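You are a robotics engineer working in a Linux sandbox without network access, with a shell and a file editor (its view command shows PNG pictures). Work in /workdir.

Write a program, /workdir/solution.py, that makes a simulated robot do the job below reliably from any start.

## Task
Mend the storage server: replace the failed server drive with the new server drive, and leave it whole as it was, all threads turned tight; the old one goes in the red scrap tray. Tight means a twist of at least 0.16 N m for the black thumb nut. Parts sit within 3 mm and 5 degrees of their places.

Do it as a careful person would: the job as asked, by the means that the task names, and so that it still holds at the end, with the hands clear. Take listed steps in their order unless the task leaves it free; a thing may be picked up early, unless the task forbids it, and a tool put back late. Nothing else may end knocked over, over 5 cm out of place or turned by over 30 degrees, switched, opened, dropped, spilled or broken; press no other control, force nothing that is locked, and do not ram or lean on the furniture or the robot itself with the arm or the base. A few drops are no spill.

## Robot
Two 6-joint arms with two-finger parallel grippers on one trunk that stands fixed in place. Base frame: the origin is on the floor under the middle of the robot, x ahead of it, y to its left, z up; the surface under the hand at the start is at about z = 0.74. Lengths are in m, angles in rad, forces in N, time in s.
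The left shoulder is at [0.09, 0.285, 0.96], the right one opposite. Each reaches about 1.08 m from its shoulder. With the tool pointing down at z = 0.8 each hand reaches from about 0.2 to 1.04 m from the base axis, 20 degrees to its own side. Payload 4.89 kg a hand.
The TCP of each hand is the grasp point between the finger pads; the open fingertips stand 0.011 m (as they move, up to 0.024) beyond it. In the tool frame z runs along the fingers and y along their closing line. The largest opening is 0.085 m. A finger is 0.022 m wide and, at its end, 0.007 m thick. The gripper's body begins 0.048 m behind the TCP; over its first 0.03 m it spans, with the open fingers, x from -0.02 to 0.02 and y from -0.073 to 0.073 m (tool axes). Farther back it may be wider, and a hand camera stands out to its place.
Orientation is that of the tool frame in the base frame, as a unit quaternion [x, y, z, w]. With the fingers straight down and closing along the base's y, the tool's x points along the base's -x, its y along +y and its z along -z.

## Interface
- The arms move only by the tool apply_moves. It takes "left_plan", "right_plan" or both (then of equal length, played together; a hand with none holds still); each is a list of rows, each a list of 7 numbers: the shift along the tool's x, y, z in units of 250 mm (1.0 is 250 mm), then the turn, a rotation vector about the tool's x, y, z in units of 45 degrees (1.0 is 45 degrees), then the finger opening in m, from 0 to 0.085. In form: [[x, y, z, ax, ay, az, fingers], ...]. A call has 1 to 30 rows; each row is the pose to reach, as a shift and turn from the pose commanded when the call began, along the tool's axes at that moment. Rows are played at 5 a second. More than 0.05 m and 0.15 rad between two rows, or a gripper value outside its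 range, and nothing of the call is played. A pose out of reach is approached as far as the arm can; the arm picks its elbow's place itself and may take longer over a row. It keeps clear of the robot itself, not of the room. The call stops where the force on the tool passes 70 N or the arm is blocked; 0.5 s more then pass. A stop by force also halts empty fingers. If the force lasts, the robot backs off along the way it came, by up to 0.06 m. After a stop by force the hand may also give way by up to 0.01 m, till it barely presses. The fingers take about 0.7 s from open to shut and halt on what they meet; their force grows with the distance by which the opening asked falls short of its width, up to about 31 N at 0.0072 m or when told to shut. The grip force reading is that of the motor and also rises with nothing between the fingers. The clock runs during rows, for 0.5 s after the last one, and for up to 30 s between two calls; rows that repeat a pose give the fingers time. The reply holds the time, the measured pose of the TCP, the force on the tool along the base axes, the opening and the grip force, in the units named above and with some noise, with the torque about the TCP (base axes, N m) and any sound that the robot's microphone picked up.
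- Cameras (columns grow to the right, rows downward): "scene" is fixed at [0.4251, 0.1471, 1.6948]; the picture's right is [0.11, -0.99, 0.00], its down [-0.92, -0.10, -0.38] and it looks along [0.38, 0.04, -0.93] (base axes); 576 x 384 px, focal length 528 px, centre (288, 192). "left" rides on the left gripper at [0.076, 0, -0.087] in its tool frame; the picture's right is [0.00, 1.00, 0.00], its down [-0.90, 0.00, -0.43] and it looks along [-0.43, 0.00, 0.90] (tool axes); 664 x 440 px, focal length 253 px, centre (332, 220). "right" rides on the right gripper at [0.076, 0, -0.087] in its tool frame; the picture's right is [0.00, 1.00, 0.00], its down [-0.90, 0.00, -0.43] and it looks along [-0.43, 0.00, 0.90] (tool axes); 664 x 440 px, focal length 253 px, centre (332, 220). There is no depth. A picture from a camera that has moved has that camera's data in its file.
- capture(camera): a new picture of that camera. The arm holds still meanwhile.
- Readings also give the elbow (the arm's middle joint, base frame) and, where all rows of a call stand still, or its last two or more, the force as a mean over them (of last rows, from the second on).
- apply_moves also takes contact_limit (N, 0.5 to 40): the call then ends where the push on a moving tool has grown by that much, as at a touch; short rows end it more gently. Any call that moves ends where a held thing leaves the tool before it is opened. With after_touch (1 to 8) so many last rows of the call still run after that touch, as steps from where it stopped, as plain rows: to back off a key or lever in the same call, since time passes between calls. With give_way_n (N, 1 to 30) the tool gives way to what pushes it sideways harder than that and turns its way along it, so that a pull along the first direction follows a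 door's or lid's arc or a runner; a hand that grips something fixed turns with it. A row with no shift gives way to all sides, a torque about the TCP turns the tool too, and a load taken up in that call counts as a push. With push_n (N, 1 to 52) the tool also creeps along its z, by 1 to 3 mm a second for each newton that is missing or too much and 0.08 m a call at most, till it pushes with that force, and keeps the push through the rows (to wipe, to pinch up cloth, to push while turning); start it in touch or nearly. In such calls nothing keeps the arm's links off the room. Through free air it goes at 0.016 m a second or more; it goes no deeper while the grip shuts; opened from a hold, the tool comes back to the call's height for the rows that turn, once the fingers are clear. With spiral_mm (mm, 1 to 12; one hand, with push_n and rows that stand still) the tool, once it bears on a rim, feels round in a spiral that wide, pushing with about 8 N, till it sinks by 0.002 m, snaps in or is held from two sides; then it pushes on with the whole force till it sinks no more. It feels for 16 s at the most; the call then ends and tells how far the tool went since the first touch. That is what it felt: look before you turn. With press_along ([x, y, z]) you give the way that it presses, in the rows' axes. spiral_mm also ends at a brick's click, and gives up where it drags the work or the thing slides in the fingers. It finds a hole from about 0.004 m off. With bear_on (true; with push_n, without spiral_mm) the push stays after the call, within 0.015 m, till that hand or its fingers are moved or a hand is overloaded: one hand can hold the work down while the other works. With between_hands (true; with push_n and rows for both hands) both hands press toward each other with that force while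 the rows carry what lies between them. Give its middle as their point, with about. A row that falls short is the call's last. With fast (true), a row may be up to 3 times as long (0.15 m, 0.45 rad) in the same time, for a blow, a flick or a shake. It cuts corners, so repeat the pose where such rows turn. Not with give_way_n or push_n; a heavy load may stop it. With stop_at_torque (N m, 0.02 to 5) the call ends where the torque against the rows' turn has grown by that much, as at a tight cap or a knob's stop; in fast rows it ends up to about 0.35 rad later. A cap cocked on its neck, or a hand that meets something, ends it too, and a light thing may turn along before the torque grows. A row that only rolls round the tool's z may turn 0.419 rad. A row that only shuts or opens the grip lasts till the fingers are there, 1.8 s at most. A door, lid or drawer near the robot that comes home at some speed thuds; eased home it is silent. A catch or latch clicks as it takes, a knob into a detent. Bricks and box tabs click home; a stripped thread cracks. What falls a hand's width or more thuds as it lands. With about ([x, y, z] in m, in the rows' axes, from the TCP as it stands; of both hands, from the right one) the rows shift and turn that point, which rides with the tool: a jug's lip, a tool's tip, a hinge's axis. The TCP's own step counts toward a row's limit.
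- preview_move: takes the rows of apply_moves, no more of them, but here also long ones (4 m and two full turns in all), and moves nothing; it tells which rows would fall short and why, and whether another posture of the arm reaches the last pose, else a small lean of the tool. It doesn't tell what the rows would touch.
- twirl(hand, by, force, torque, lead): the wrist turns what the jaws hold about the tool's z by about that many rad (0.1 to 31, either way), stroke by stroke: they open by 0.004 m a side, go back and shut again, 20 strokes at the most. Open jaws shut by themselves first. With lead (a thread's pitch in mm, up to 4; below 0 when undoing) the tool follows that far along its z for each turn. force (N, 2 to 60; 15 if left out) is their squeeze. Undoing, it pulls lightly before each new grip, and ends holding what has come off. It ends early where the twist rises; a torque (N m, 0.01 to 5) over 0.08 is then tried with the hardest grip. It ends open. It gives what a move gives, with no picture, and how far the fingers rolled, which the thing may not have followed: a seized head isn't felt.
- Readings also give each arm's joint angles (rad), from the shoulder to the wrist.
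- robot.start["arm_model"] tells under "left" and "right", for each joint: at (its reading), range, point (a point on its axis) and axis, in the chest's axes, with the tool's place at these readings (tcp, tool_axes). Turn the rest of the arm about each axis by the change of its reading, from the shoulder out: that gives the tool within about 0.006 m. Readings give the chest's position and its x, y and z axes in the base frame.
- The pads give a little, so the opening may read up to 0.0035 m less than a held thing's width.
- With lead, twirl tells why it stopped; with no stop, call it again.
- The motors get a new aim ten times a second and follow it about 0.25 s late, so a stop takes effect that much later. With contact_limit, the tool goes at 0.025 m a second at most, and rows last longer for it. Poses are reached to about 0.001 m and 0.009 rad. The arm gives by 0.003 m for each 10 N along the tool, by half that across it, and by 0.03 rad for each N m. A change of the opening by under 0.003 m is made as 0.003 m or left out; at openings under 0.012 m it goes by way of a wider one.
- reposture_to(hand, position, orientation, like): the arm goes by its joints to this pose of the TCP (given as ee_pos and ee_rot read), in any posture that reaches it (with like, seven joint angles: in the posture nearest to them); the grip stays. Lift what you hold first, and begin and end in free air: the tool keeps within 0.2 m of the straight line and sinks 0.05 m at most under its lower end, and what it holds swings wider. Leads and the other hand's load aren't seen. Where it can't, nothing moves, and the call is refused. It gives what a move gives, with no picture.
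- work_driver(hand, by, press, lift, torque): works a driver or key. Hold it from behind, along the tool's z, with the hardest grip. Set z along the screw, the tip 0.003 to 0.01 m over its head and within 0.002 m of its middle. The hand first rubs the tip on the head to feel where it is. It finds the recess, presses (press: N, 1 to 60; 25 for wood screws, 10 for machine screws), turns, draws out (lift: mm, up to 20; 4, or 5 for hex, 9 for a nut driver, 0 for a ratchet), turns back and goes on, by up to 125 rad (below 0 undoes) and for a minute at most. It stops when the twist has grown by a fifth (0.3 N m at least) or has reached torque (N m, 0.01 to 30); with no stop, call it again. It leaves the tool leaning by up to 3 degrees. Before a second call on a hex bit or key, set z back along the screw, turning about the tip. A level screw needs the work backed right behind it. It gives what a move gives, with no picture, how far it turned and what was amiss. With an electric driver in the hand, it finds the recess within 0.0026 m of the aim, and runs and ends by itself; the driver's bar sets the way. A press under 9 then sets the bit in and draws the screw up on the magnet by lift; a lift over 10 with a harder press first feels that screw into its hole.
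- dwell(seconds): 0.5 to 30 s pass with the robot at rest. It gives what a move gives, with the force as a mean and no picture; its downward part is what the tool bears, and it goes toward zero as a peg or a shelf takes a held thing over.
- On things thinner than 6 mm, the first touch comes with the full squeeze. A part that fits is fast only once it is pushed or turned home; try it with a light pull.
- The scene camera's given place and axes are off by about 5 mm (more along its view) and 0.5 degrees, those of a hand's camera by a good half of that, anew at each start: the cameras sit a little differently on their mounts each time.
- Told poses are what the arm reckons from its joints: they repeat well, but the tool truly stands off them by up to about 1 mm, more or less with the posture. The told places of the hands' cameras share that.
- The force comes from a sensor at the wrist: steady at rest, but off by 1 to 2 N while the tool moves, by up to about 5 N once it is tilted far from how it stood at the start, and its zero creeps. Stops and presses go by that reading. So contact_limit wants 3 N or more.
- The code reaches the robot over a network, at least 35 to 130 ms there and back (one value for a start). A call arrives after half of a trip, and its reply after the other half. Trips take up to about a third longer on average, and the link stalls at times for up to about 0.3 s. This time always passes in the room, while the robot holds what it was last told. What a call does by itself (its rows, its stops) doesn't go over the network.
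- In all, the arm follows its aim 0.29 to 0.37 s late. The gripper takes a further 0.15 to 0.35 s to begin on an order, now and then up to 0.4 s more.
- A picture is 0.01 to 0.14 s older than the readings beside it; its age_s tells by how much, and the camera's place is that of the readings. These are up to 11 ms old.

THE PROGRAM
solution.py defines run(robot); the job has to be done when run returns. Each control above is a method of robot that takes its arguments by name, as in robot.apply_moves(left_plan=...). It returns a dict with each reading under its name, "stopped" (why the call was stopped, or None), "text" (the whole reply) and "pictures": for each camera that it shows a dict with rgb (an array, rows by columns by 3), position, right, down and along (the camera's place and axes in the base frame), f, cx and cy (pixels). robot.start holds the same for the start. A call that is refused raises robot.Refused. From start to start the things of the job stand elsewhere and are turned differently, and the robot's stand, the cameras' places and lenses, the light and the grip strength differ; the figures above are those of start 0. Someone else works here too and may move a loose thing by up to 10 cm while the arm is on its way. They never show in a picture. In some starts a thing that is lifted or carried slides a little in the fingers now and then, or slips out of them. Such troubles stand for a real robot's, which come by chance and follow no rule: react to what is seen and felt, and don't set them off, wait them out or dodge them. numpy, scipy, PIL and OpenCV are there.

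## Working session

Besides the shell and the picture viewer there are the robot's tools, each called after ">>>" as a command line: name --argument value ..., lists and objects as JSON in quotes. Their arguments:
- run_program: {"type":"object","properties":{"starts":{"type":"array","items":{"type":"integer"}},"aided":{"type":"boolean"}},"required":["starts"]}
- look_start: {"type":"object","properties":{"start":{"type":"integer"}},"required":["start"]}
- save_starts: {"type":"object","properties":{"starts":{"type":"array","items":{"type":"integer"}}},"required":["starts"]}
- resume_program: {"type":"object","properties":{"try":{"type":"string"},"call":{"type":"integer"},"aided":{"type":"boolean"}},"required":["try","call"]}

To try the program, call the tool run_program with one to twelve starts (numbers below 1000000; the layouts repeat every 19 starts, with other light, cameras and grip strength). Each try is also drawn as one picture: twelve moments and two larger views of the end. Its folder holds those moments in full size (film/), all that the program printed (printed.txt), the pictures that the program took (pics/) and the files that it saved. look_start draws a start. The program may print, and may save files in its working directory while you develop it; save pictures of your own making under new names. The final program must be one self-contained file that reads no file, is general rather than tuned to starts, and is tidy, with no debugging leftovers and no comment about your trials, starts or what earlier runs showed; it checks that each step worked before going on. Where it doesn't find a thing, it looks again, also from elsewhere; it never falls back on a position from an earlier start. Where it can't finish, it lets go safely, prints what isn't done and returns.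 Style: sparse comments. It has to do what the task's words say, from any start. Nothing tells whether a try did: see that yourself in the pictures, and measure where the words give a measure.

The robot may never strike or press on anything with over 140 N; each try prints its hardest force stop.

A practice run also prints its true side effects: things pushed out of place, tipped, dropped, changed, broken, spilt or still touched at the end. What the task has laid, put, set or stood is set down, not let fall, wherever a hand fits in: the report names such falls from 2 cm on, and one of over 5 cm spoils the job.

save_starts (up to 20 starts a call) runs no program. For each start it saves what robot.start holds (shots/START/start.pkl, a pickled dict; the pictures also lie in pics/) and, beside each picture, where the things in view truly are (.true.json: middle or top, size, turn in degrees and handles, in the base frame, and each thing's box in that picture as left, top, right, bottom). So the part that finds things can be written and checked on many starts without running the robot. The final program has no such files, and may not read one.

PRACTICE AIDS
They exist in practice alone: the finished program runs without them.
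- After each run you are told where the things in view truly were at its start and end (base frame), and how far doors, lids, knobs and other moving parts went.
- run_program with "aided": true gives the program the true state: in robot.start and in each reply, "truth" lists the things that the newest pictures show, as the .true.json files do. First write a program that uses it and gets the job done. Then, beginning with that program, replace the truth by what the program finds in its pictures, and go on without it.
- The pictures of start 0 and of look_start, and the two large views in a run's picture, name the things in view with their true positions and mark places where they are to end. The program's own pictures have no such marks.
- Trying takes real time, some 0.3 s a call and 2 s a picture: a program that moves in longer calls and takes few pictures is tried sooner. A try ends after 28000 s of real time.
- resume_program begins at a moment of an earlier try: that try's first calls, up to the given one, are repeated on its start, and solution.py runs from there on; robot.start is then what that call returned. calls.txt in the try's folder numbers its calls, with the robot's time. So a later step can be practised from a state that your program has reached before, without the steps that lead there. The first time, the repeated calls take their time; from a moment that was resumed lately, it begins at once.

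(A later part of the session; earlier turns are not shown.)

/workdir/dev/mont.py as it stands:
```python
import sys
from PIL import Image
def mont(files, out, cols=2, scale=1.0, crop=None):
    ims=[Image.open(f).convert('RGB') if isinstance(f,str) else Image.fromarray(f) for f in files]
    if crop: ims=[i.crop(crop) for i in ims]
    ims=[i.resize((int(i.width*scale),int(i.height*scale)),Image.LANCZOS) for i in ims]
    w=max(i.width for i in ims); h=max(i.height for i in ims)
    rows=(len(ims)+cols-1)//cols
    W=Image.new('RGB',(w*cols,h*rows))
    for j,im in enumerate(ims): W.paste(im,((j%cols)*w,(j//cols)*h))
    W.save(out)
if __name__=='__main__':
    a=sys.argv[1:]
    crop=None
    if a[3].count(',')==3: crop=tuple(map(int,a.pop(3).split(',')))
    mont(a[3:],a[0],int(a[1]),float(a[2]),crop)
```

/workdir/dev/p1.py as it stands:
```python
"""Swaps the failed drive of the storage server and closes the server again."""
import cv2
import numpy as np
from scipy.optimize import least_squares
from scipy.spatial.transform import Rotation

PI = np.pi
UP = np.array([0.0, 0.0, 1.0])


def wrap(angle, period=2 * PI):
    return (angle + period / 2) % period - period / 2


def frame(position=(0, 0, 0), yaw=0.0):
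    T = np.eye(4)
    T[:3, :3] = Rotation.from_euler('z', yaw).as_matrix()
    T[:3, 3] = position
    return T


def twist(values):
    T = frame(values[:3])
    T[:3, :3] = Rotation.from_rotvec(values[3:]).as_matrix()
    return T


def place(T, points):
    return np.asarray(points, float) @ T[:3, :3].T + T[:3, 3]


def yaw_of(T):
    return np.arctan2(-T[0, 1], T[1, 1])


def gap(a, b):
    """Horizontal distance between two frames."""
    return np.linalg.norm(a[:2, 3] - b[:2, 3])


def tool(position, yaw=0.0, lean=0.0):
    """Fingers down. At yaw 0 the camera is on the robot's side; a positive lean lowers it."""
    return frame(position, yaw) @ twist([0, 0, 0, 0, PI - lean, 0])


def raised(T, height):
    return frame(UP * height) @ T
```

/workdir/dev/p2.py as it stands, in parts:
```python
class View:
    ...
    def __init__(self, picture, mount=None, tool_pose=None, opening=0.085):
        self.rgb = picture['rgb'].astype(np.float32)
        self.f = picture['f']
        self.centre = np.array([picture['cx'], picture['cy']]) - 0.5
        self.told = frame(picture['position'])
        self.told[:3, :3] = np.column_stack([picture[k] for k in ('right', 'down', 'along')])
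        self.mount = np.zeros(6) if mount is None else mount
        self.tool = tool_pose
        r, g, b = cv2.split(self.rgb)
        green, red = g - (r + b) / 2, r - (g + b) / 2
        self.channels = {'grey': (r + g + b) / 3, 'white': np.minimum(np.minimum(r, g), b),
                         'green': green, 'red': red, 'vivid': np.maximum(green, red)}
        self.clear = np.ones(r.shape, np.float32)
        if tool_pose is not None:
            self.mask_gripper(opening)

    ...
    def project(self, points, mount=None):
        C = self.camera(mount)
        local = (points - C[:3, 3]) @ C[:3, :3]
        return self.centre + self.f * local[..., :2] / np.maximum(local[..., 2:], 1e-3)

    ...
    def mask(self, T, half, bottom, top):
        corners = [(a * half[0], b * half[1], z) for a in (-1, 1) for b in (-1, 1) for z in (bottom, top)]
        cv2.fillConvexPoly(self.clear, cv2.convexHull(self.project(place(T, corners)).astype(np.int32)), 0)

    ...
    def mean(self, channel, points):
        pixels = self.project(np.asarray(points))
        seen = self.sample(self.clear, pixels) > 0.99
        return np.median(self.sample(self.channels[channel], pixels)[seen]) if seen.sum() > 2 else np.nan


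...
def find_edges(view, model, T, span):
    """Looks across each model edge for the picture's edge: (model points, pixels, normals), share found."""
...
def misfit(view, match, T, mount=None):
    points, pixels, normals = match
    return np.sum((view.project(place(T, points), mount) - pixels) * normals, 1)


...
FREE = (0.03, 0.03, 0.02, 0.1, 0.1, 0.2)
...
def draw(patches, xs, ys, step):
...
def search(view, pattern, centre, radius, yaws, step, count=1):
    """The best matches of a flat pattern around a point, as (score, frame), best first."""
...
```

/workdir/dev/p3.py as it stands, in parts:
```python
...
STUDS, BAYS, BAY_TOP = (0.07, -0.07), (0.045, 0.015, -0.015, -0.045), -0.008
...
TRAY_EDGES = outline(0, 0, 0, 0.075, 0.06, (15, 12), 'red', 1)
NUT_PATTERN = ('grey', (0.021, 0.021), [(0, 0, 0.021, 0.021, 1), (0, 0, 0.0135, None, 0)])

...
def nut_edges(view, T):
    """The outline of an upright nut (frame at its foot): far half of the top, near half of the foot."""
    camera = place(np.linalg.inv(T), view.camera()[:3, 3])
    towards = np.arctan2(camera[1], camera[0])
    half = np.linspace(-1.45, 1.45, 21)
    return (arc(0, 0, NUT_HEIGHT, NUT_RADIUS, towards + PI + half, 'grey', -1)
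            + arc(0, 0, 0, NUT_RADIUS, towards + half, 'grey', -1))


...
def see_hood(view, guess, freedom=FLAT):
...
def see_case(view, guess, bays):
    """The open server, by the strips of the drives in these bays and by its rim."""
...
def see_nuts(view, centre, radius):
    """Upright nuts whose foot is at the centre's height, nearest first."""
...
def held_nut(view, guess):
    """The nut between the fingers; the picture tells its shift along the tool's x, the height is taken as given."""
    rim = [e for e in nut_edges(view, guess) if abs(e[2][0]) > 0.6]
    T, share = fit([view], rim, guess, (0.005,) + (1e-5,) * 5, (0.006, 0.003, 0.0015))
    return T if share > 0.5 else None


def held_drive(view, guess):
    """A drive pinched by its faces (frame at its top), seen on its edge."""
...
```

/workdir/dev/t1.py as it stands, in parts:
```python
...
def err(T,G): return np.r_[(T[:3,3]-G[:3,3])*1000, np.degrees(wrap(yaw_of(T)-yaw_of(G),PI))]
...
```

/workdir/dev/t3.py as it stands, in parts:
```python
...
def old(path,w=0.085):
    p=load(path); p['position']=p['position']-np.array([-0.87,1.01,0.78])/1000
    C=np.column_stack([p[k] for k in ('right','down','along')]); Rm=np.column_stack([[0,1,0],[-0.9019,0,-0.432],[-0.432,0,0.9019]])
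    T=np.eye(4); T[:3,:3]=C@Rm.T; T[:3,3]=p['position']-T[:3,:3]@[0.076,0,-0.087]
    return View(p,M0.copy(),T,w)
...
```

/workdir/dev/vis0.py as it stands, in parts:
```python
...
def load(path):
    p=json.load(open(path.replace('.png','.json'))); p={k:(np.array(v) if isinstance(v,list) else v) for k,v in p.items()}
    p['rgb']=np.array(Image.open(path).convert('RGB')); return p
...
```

View /workdir/tmp/a.png

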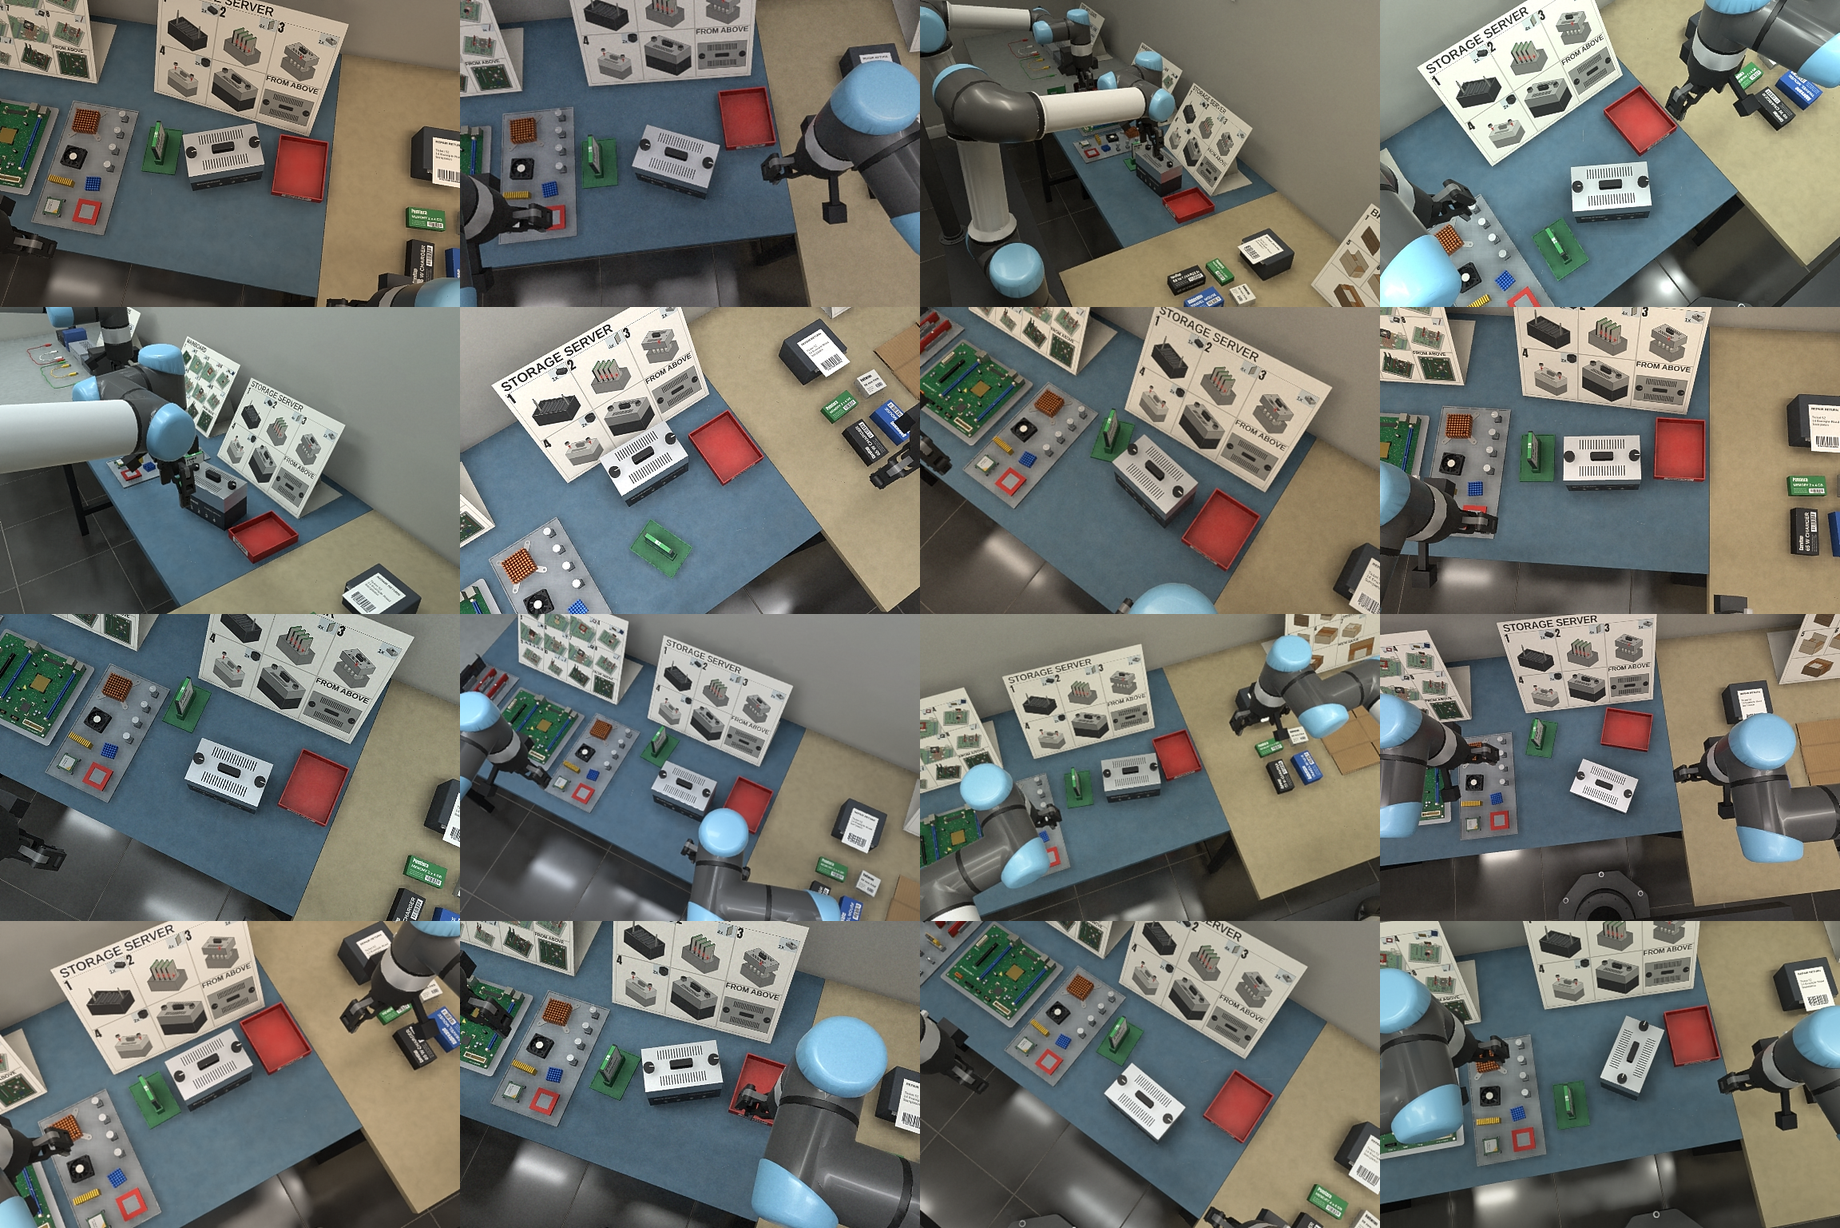

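```bash
cd /workdir && python3 - <<'E'
import pickle,numpy as np
for s in (0,3,7,12,18):
    d=pickle.load(open(f'shots/{s}/start.pkl','rb'))
    print(s,d['chest position'],d['left_ee_pos'],d['right_ee_pos'],d['left_ee_rot'],d['right_ee_rot'])
print(d['arm_model']['left'].keys() if isinstance(d['arm_model']['left'],dict) else d['arm_model']['left'])
print(d['arm_model']['left'])
E
python3 - <<'E'
import re
s=open('/workdir/dev/p2.py').read()
s=s.replace("""        self.told = frame(picture['position'])
""","""        self.told = frame(picture['position'] if tool_pose is None else place(tool_pose, CAMERA))
""")
open('/workdir/dev/p2.py','w').write(s)
s=open('/workdir/dev/p1.py').read()
s=s.replace("UP = np.array([0.0, 0.0, 1.0])\n","UP = np.array([0.0, 0.0, 1.0])\nCAMERA = (0.076, 0.0, -0.087)\n")
open('/workdir/dev/p1.py','w').write(s)
E
cd /workdir; ls runs/009_start0/pics/*.png runs/006_start0/pics/*.png runs/005_start0/pics/*.png | xargs -n1 basename | tr '\n' ' '; python3 dev/mont.py tmp/a.png 5 0.5 runs/009_start0/pics/*left.png
```

```text
0 [-0.0001, -0.0001, 0.9601] [0.6508, 0.4136, 1.0901] [0.5415, -0.1468, 1.0744] [0.0, 1.0, 0.0, 0.0] [0.0, 1.0, 0.0, 0.0]
3 [0.0001, -0.0001, 0.9601] [0.4852, 0.2792, 1.0639] [0.5336, -0.1716, 1.0552] [0.0, 1.0, 0.0, -0.001] [0.0, 1.0, 0.0, 0.0]
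7 [-0.0002, 0.0, 0.96] [0.5552, 0.3468, 1.1358] [0.5504, -0.1031, 1.0754] [0.0, 1.0, 0.0, 0.0] [0.0, 1.0, -0.001, -0.001]
12 [0.0001, -0.0, 0.9601] [0.6057, 0.2082, 1.061] [0.5176, -0.2922, 1.0688] [0.0, 1.0, -0.001, -0.001] [0.0, 1.0, 0.0, 0.0]
18 [-0.0001, -0.0002, 0.9601] [0.6648, 0.3661, 1.0598] [0.5432, -0.1376, 1.0308] [0.0, 1.0, 0.0, 0.0] [0.0, 1.0, 0.0, 0.0]
dict_keys(['at', 'range', 'point', 'axis', 'slides', 'tcp', 'tool_axes'])
{'at': [-0.13352, 0.2529, 0.00017, 1.49679, 1.74987, 1.5708, -0.13352], 'range': [[-2.96706, 2.96706], [-1.65806, 1.95477], [0.0, 0.0], [0.03491, 2.86234], [-1.15192, 4.76475], [-2.96706, 2.96706], [-3.05433, 3.05433]], 'point': [[0.06, 0.42, 0.0], [0.0784, 0.2832, 0.0], [0.0784, 0.2832, 0.0], [0.1664, 0.4272, 0.4115], [0.5487, 0.4785, 0.3417], [0.5656, 0.3527, 0.3417], [0.6647, 0.366, 0.2417]], 'axis': [[0.0, 0.0, -1.0], [-0.1331, 0.9911, 0.0], [0.0, 0.0, 0.0], [-0.1331, 0.9911, 0.0], [0.1331, -0.9911, 0.0], [0.9911, 0.1331, 0.0], [0.0, 0.0, 1.0]], 'slides': [False, False, False, False, False, False, False], 'tcp': [0.6647, 0.366, 0.0996], 'tool_axes': [[-1.0, 0.0001, 0.0], [0.0001, 1.0, 0.0], [0.0, 0.0, -1.0]]}
000_left.png 000_right.png 000_scene.png 004_left.png 006_left.png 009_left.png 012_left.png 015_left.png 018_left.png 021_left.png 024_left.png 026_left.png 028_left.png 000_left.png 000_right.png 000_scene.png 015_left.png 019_left.png 033_left.png 036_left.png 039_left.png 042_left.png 045_left.png 048_left.png 053_left.png 055_left.png 057_left.png 059_left.png 061_left.png 061_left.png 083_left.png 086_left.png 089_left.png 093_left.png 098_left.png 100_left.png 109_left.png 112_left.png 116_left.png 119_left.png 123_left.png 125_left.png 128_left.png 131_left.png 137_left.png 140_left.png 142_left.png 145_left.png 148_left.png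 150_left.png 
```

View /workdir/tmp/a.png

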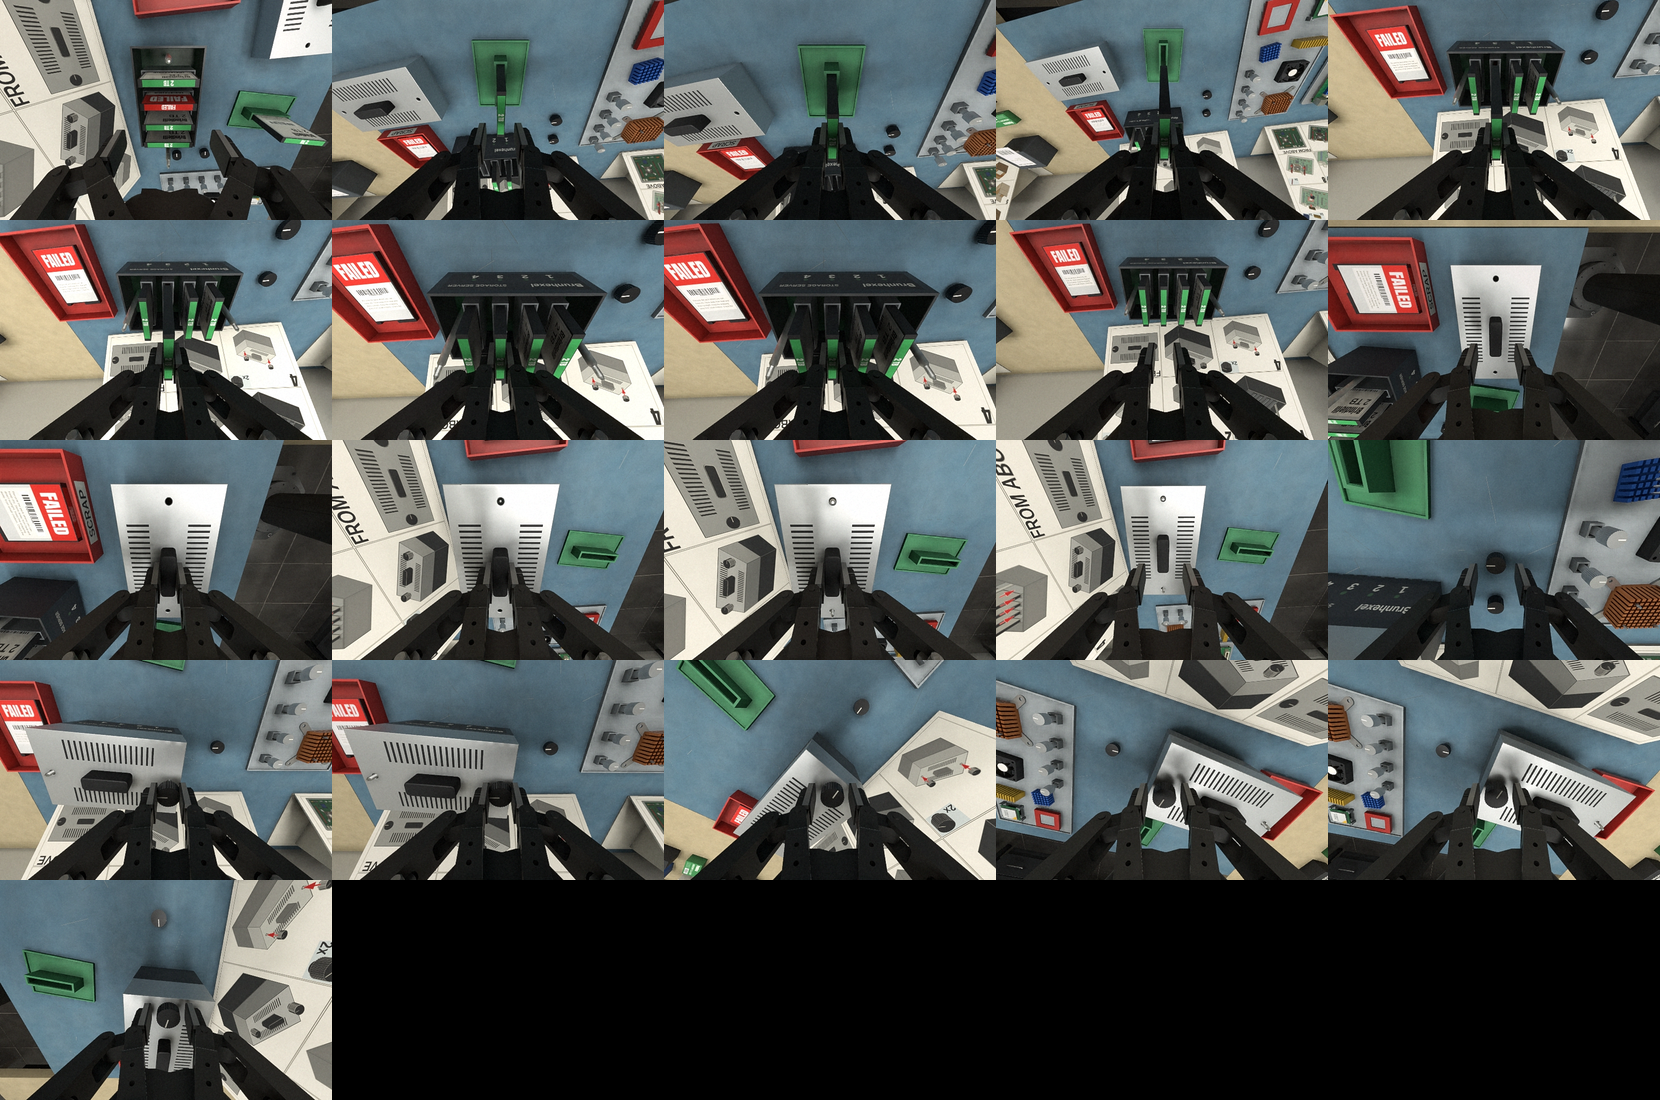

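```bash
cd /workdir && python3 - <<'E'
s=open('dev/p2.py').read()
s=s.replace("""'white': np.minimum(np.minimum(r, g), b),
""","""'white': np.minimum(np.minimum(r, g), b), 'blue': 2 * b - r,
""")
open('dev/p2.py','w').write(s)
s=open('dev/p3.py').read()
s=s.replace("NUT_PATTERN = ('grey'","NUT_PATTERN = ('blue'").replace("towards + PI + half, 'grey', -1)","towards + PI + half, 'blue', -1)").replace("towards + half, 'grey', -1)","towards + half, 'blue', -1)")
open('dev/p3.py','w').write(s)
E
cat > dev/t5.py <<'E'
exec(open('dev/t3.py').read().rsplit("if __name__",1)[0])
G=frame((0.8282,0.1161,0.858),np.radians(-4.8))
F6=sorted(glob.glob('runs/006_start0/pics/*left.png')); F9=sorted(glob.glob('runs/009_start0/pics/*left.png')); F5=sorted(glob.glob('runs/005_start0/pics/*left.png'))
def e(T,G): return None if T is None else err(T,G)
for f in F6[-4:]+F9[:1]:
    V=old(f); t=time.time(); print(f[-12:],'case',e(see_case(V,G@frame((0.003,0.002,0),0.03),BAYS),G),e(see_case(V,G@frame((0.06,0.05,0),0.3),BAYS),G),'%.1f'%(time.time()-t))
three=(0.045,0.015,-0.045)
ims=[]
for f in F9[3:7]:
    V=old(f,0.0097)
    g=frame(V.tool[:3,3]-0.002*UP,yaw_of(V.tool))
    for d in (np.eye(4),twist([0.004,0,0.004,0,0.05,0])):
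        T=held_drive(V,g@d); print(f[-12:],'held',None if T is None else ((np.linalg.inv(g)@T)[:3,3]*1000,np.degrees(Rotation.from_matrix((np.linalg.inv(g)@T)[:3,:3]).as_rotvec()),place(np.linalg.inv(G),place(T,(0,0,-0.1)))*1000))
    V.mask(g,(0.037,0.007),-0.102,0.002)
    print('    case',e(see_case(V,G@frame((0.003,0.002,0),0.03),three),G))
for f in (F9[14],F9[15],F9[17],F9[18],F9[20]):
    V=old(f,0.04); print(f[-12:],'nuts',[T[:2,3]*1000 for T in see_nuts(V,np.array([0.78,0.28,0.74]),0.12)],'on hood',[T[:2,3]*1000 for T in see_nuts(V,np.array([0.83,0.186,0.858]),0.02)])
for f in F9[15:17]+F5[-1:]+F6[1:2]+F6[3:4]:
    V=old(f,0.0241); g=frame(V.tool[:3,3]-0.026*UP,yaw_of(V.tool))
    print(f[-12:],'held nut',[None if T is None else (np.linalg.inv(g)@T)[:3,3]*1000 for T in (held_nut(V,g),held_nut(V,g@frame((0.003,0,0))))],'hood',e(see_hood(V,G),G))
    ims.append(draw(V,[(nut_edges(V,g),g)])[400:760,480:850])
for f in F9[10:13]:
    V=old(f,0.0158); g=frame(V.tool[:3,3]-0.027*UP,yaw_of(V.tool)-PI/2)
    T=see_hood(V,g,FREE); print(f[-12:],'held hood',None if T is None else ((np.linalg.inv(g)@T)[:3,3]*1000,np.degrees(Rotation.from_matrix((np.linalg.inv(g)@T)[:3,:3]).as_rotvec())))
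mont(ims,'tmp/a.png',5,1)
E
python3 dev/t5.py
```

```text
Traceback (most recent call last):
  File "/workdir/dev/t5.py", line 6, in <module>
    V=old(f); t=time.time(); print(f[-12:],'case',e(see_case(V,G@frame((0.003,0.002,0),0.03),BAYS),G),e(see_case(V,G@frame((0.06,0.05,0),0.3),BAYS),G),'%.1f'%(time.time()-t))
                                                    ~~~~~~~~^^^^^^^^^^^^^^^^^^^^^^^^^^^^^^^^^^^^^^
  File "<string>", line 313, in see_case
  File "<string>", line 225, in search
TypeError: draw() takes from 2 to 3 positional arguments but 4 were given
```

View /workdir/tmp/a.png

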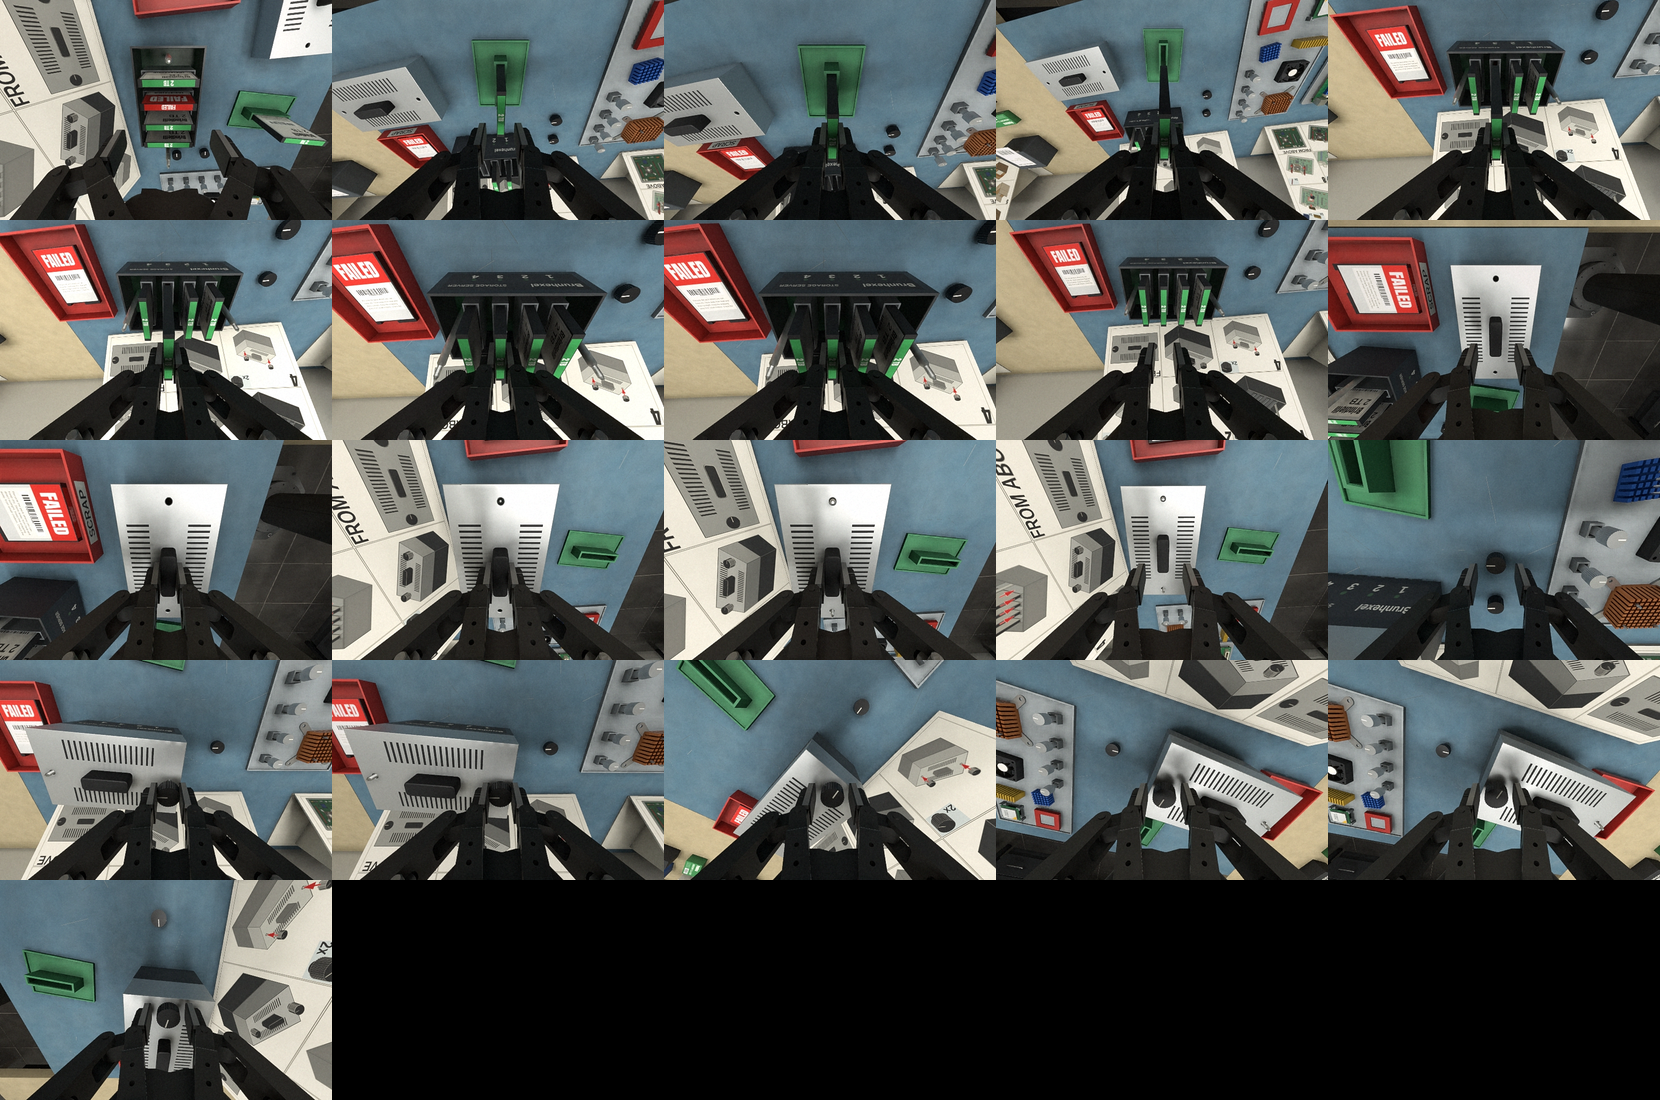

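```bash
cd /workdir && sed -i 's/\bdraw(/overlay(/g' dev/t3.py dev/t5.py && python3 dev/t5.py
```

```text
055_left.png case [-0.04 -0.06  0.    0.04] [-0.04 -0.06  0.    0.04] 0.2
057_left.png case [-0.03 -0.01  0.    0.05] [-0.03 -0.01  0.    0.05] 0.2
059_left.png case [ 0.13 -0.28  0.    0.03] [ 0.13 -0.28  0.    0.03] 0.2
061_left.png case [0.16 0.05 0.   0.04] [0.16 0.05 0.   0.04] 0.2
061_left.png case [ 0.05 -0.12  0.    0.04] [ 0.05 -0.12  0.    0.04] 0.2
089_left.png held (array([-0.63, -0.08,  0.54]), array([-0.17, -0.22,  0.02]), array([-201.14,   44.97,   20.78]))
089_left.png held (array([-0.62, -0.08,  0.53]), array([-0.17, -0.22,  0.02]), array([-201.14,   44.98,   20.78]))
    case None
093_left.png held None
093_left.png held None
    case [0.04 0.04 0.   0.05]
098_left.png held (array([-2.76, -0.14,  2.27]), array([-0.49,  0.8 ,  0.03]), array([ -4.57, -15.86, -42.79]))
098_left.png held (array([-2.74, -0.14,  2.26]), array([-0.49,  0.81,  0.04]), array([ -4.57, -15.86, -42.8 ]))
    case [ 0.08 -0.05  0.   -0.03]
100_left.png held None
100_left.png held None
    case [0.03 0.21 0.   0.11]
131_left.png nuts [] on hood []
137_left.png nuts [] on hood []
142_left.png nuts [] on hood []
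145_left.png nuts [] on hood []
150_left.png nuts [array([819.64, 280.89])] on hood []
137_left.png held nut [array([ 2.5,  0. , -0. ]), array([ 2.51,  0.  , -0.  ])] hood [ 0.62 -0.5   0.   -0.2 ]
140_left.png held nut [array([-0.62, -0.  , -0.  ]), array([-0.62, -0.  , -0.  ])] hood [ 0.31 -0.29  0.   -0.08]
028_left.png held nut [array([-1.77,  0.  , -0.  ]), array([ 2.49,  0.  , -0.  ])] hood [ 0.55 -0.22 -0.    0.02]
015_left.png held nut [array([ 4.25, -0.  ,  0.  ]), array([ 4.25, -0.  ,  0.  ])] hood None
033_left.png held nut [None, None] hood None
119_left.png held hood (array([ 0.27,  0.22, -0.64]), array([ 0.37, -0.12, -0.05]))
123_left.png held hood (array([ 0.17,  0.14, -0.6 ]), array([ 0.15,  0.09, -0.02]))
125_left.png held hood (array([ 0.21,  0.15, -0.52]), array([ 0.27, -0.17, -0.  ]))
```

```bash
cd /workdir && cat > dev/t6.py <<'E'
exec(open('dev/t3.py').read().rsplit("if __name__",1)[0])
F6=sorted(glob.glob('runs/006_start0/pics/*left.png')); F9=sorted(glob.glob('runs/009_start0/pics/*left.png')); F5=sorted(glob.glob('runs/005_start0/pics/*left.png'))
ims=[]
def crop(V,T,E,z=5,r=34):
    c=V.project(place(T,(0,0,0.009))); x,y=int(c[0])-r,int(c[1])-r
    im=V.rgb.copy()*1.6; im[V.clear<0.5]=im[V.clear<0.5]*0.9+[0,30,0]
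    im=cv2.resize(np.clip(im[max(y,0):y+2*r,x:x+2*r],0,255).astype(np.uint8),None,fx=z,fy=z,interpolation=cv2.INTER_CUBIC)
    for u in V.project(place(T,[e[0] for e in E])): cv2.circle(im,tuple(int(a) for a in np.round((u-[x,max(y,0)]+0.5)*z-0.5)),1,(255,0,0),-1)
    return im
for f in F9[15:17]+F5[-1:]+F6[0:1]+F6[2:3]:
    V=old(f,0.0241); g=frame(V.tool[:3,3]-0.026*UP,yaw_of(V.tool)); ims.append(crop(V,g,nut_edges(V,g)))
for f,p in ((F9[14],(0.75,0.281,0.74)),(F9[15],(0.8196,0.281,0.74)),(F9[17],(0.8196,0.281,0.74)),(F9[20],(0.8196,0.281,0.74)),(F9[20],(0.834,0.186,0.858))):
    V=old(f,0.04); g=frame(p); ims.append(crop(V,g,nut_edges(V,g)))
    print([(round(float(s),2),T[:2,3]*1000) for s,T in search(V,NUT_PATTERN,np.array(p)+0.009*UP,0.05,[0],0.0015,2)], fit([V], nut_edges(V, g), g, (0.03, 0.03) + (1e-5,) * 4, (0.004, 0.002, 0.001))[1])
mont(ims,'tmp/a.png',5,1)
E
python3 dev/t6.py
```

```text
[(0.8, array([753., 281.])), (0.52, array([747. , 234.5]))] 0.6904761904761905
[(0.83, array([819.6, 281. ])), (0.55, array([804.6, 231.5]))] 0.5476190476190477
[(0.85, array([819.6, 281. ])), (0.31, array([809.1, 237.5]))] 0.6428571428571429
[(0.81, array([818.1, 281. ])), (0.29, array([807.6, 237.5]))] 0.8333333333333334
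[(0.78, array([835.5, 184.5])), (0.7, array([832.5, 139.5]))] 0.5714285714285714
```

View /workdir/tmp/a.png

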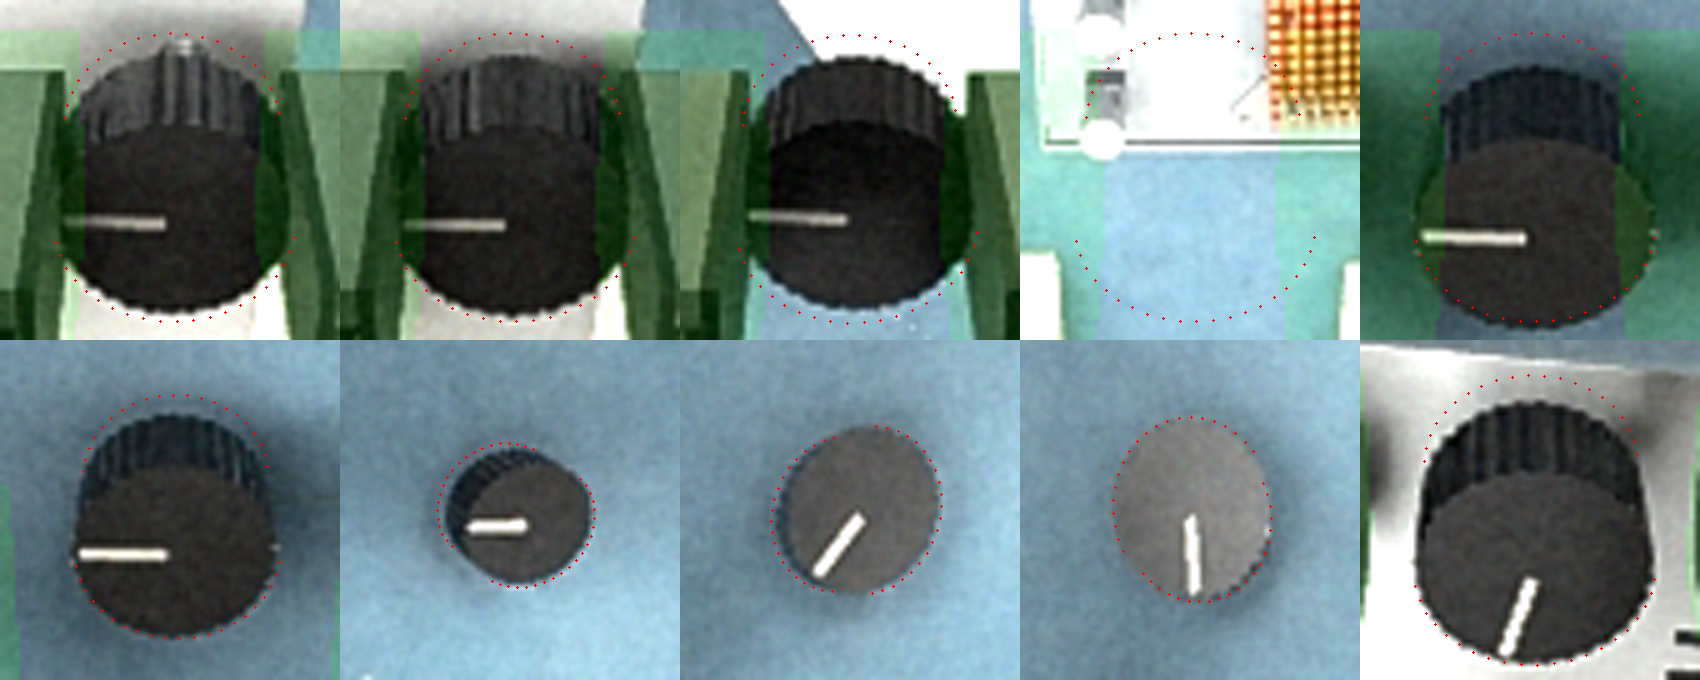

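```bash
cd /workdir && cat > dev/t6.py <<'E'
exec(open('dev/t3.py').read().rsplit("if __name__",1)[0])
F6=sorted(glob.glob('runs/006_start0/pics/*left.png')); F9=sorted(glob.glob('runs/009_start0/pics/*left.png')); F5=sorted(glob.glob('runs/005_start0/pics/*left.png'))
def model(view,T,zb,R):
    camera = place(np.linalg.inv(T), view.camera()[:3, 3]); towards = np.arctan2(camera[1], camera[0]); half = np.linspace(-1.45, 1.45, 21)
    return (arc(0, 0, NUT_HEIGHT, R, towards + PI + half, 'blue', -1) + arc(0, 0, zb, R, towards + half, 'blue', -1))
for f,p in ((F9[14],(0.7504,0.281,0.74)),(F9[14],(0.8196,0.281,0.74)),(F9[15],(0.8196,0.281,0.74)),(F9[17],(0.8196,0.281,0.74)),(F9[20],(0.8196,0.281,0.74)),(F9[20],(0.834,0.186,0.858))):
    V=old(f,0.04); g=frame(p); out=[]
    for R in (0.0117,0.012):
      for zb in (0.004,0.005,0.006,0.007):
        E=model(V,g,zb,R); T,s=fit([V],E,g,(0.03, 0.03) + (1e-5,) * 4, (0.004, 0.002, 0.001)); m=find_edges(V,E,T,0.002)[0]
        out.append('%.2f/%.2f'%(s,np.mean(abs(misfit(V,m,T)))))
    print(out,(T[:2,3]-p[:2])*1000)
E
python3 dev/t6.py
```

```text
['1.00/0.19', '1.00/0.08', '1.00/0.27', '0.71/0.51', '0.57/0.63', '0.98/0.41', '1.00/0.21', '1.00/0.25'] [-0.87 -0.37]
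['0.98/0.35', '0.95/0.10', '0.88/0.37', '0.60/0.61', '0.54/0.68', '0.98/0.32', '0.98/0.20', '0.73/0.45'] [-0.1  -0.06]
['1.00/0.22', '1.00/0.09', '1.00/0.09', '1.00/0.19', '0.69/0.52', '1.00/0.38', '1.00/0.25', '1.00/0.16'] [-0.49 -0.62]
['1.00/0.12', '1.00/0.12', '1.00/0.14', '1.00/0.17', '0.98/0.40', '1.00/0.33', '1.00/0.28', '1.00/0.23'] [-0.31 -0.13]
['0.71/0.66', '0.71/0.67', '0.71/0.67', '0.69/0.68', '0.81/0.42', '0.83/0.43', '0.86/0.43', '0.86/0.43'] [ 0.11 -0.17]
['1.00/0.31', '1.00/0.12', '0.98/0.37', '0.64/0.66', '0.52/0.76', '0.93/0.44', '1.00/0.20', '0.98/0.30'] [-0.03  0.52]
```

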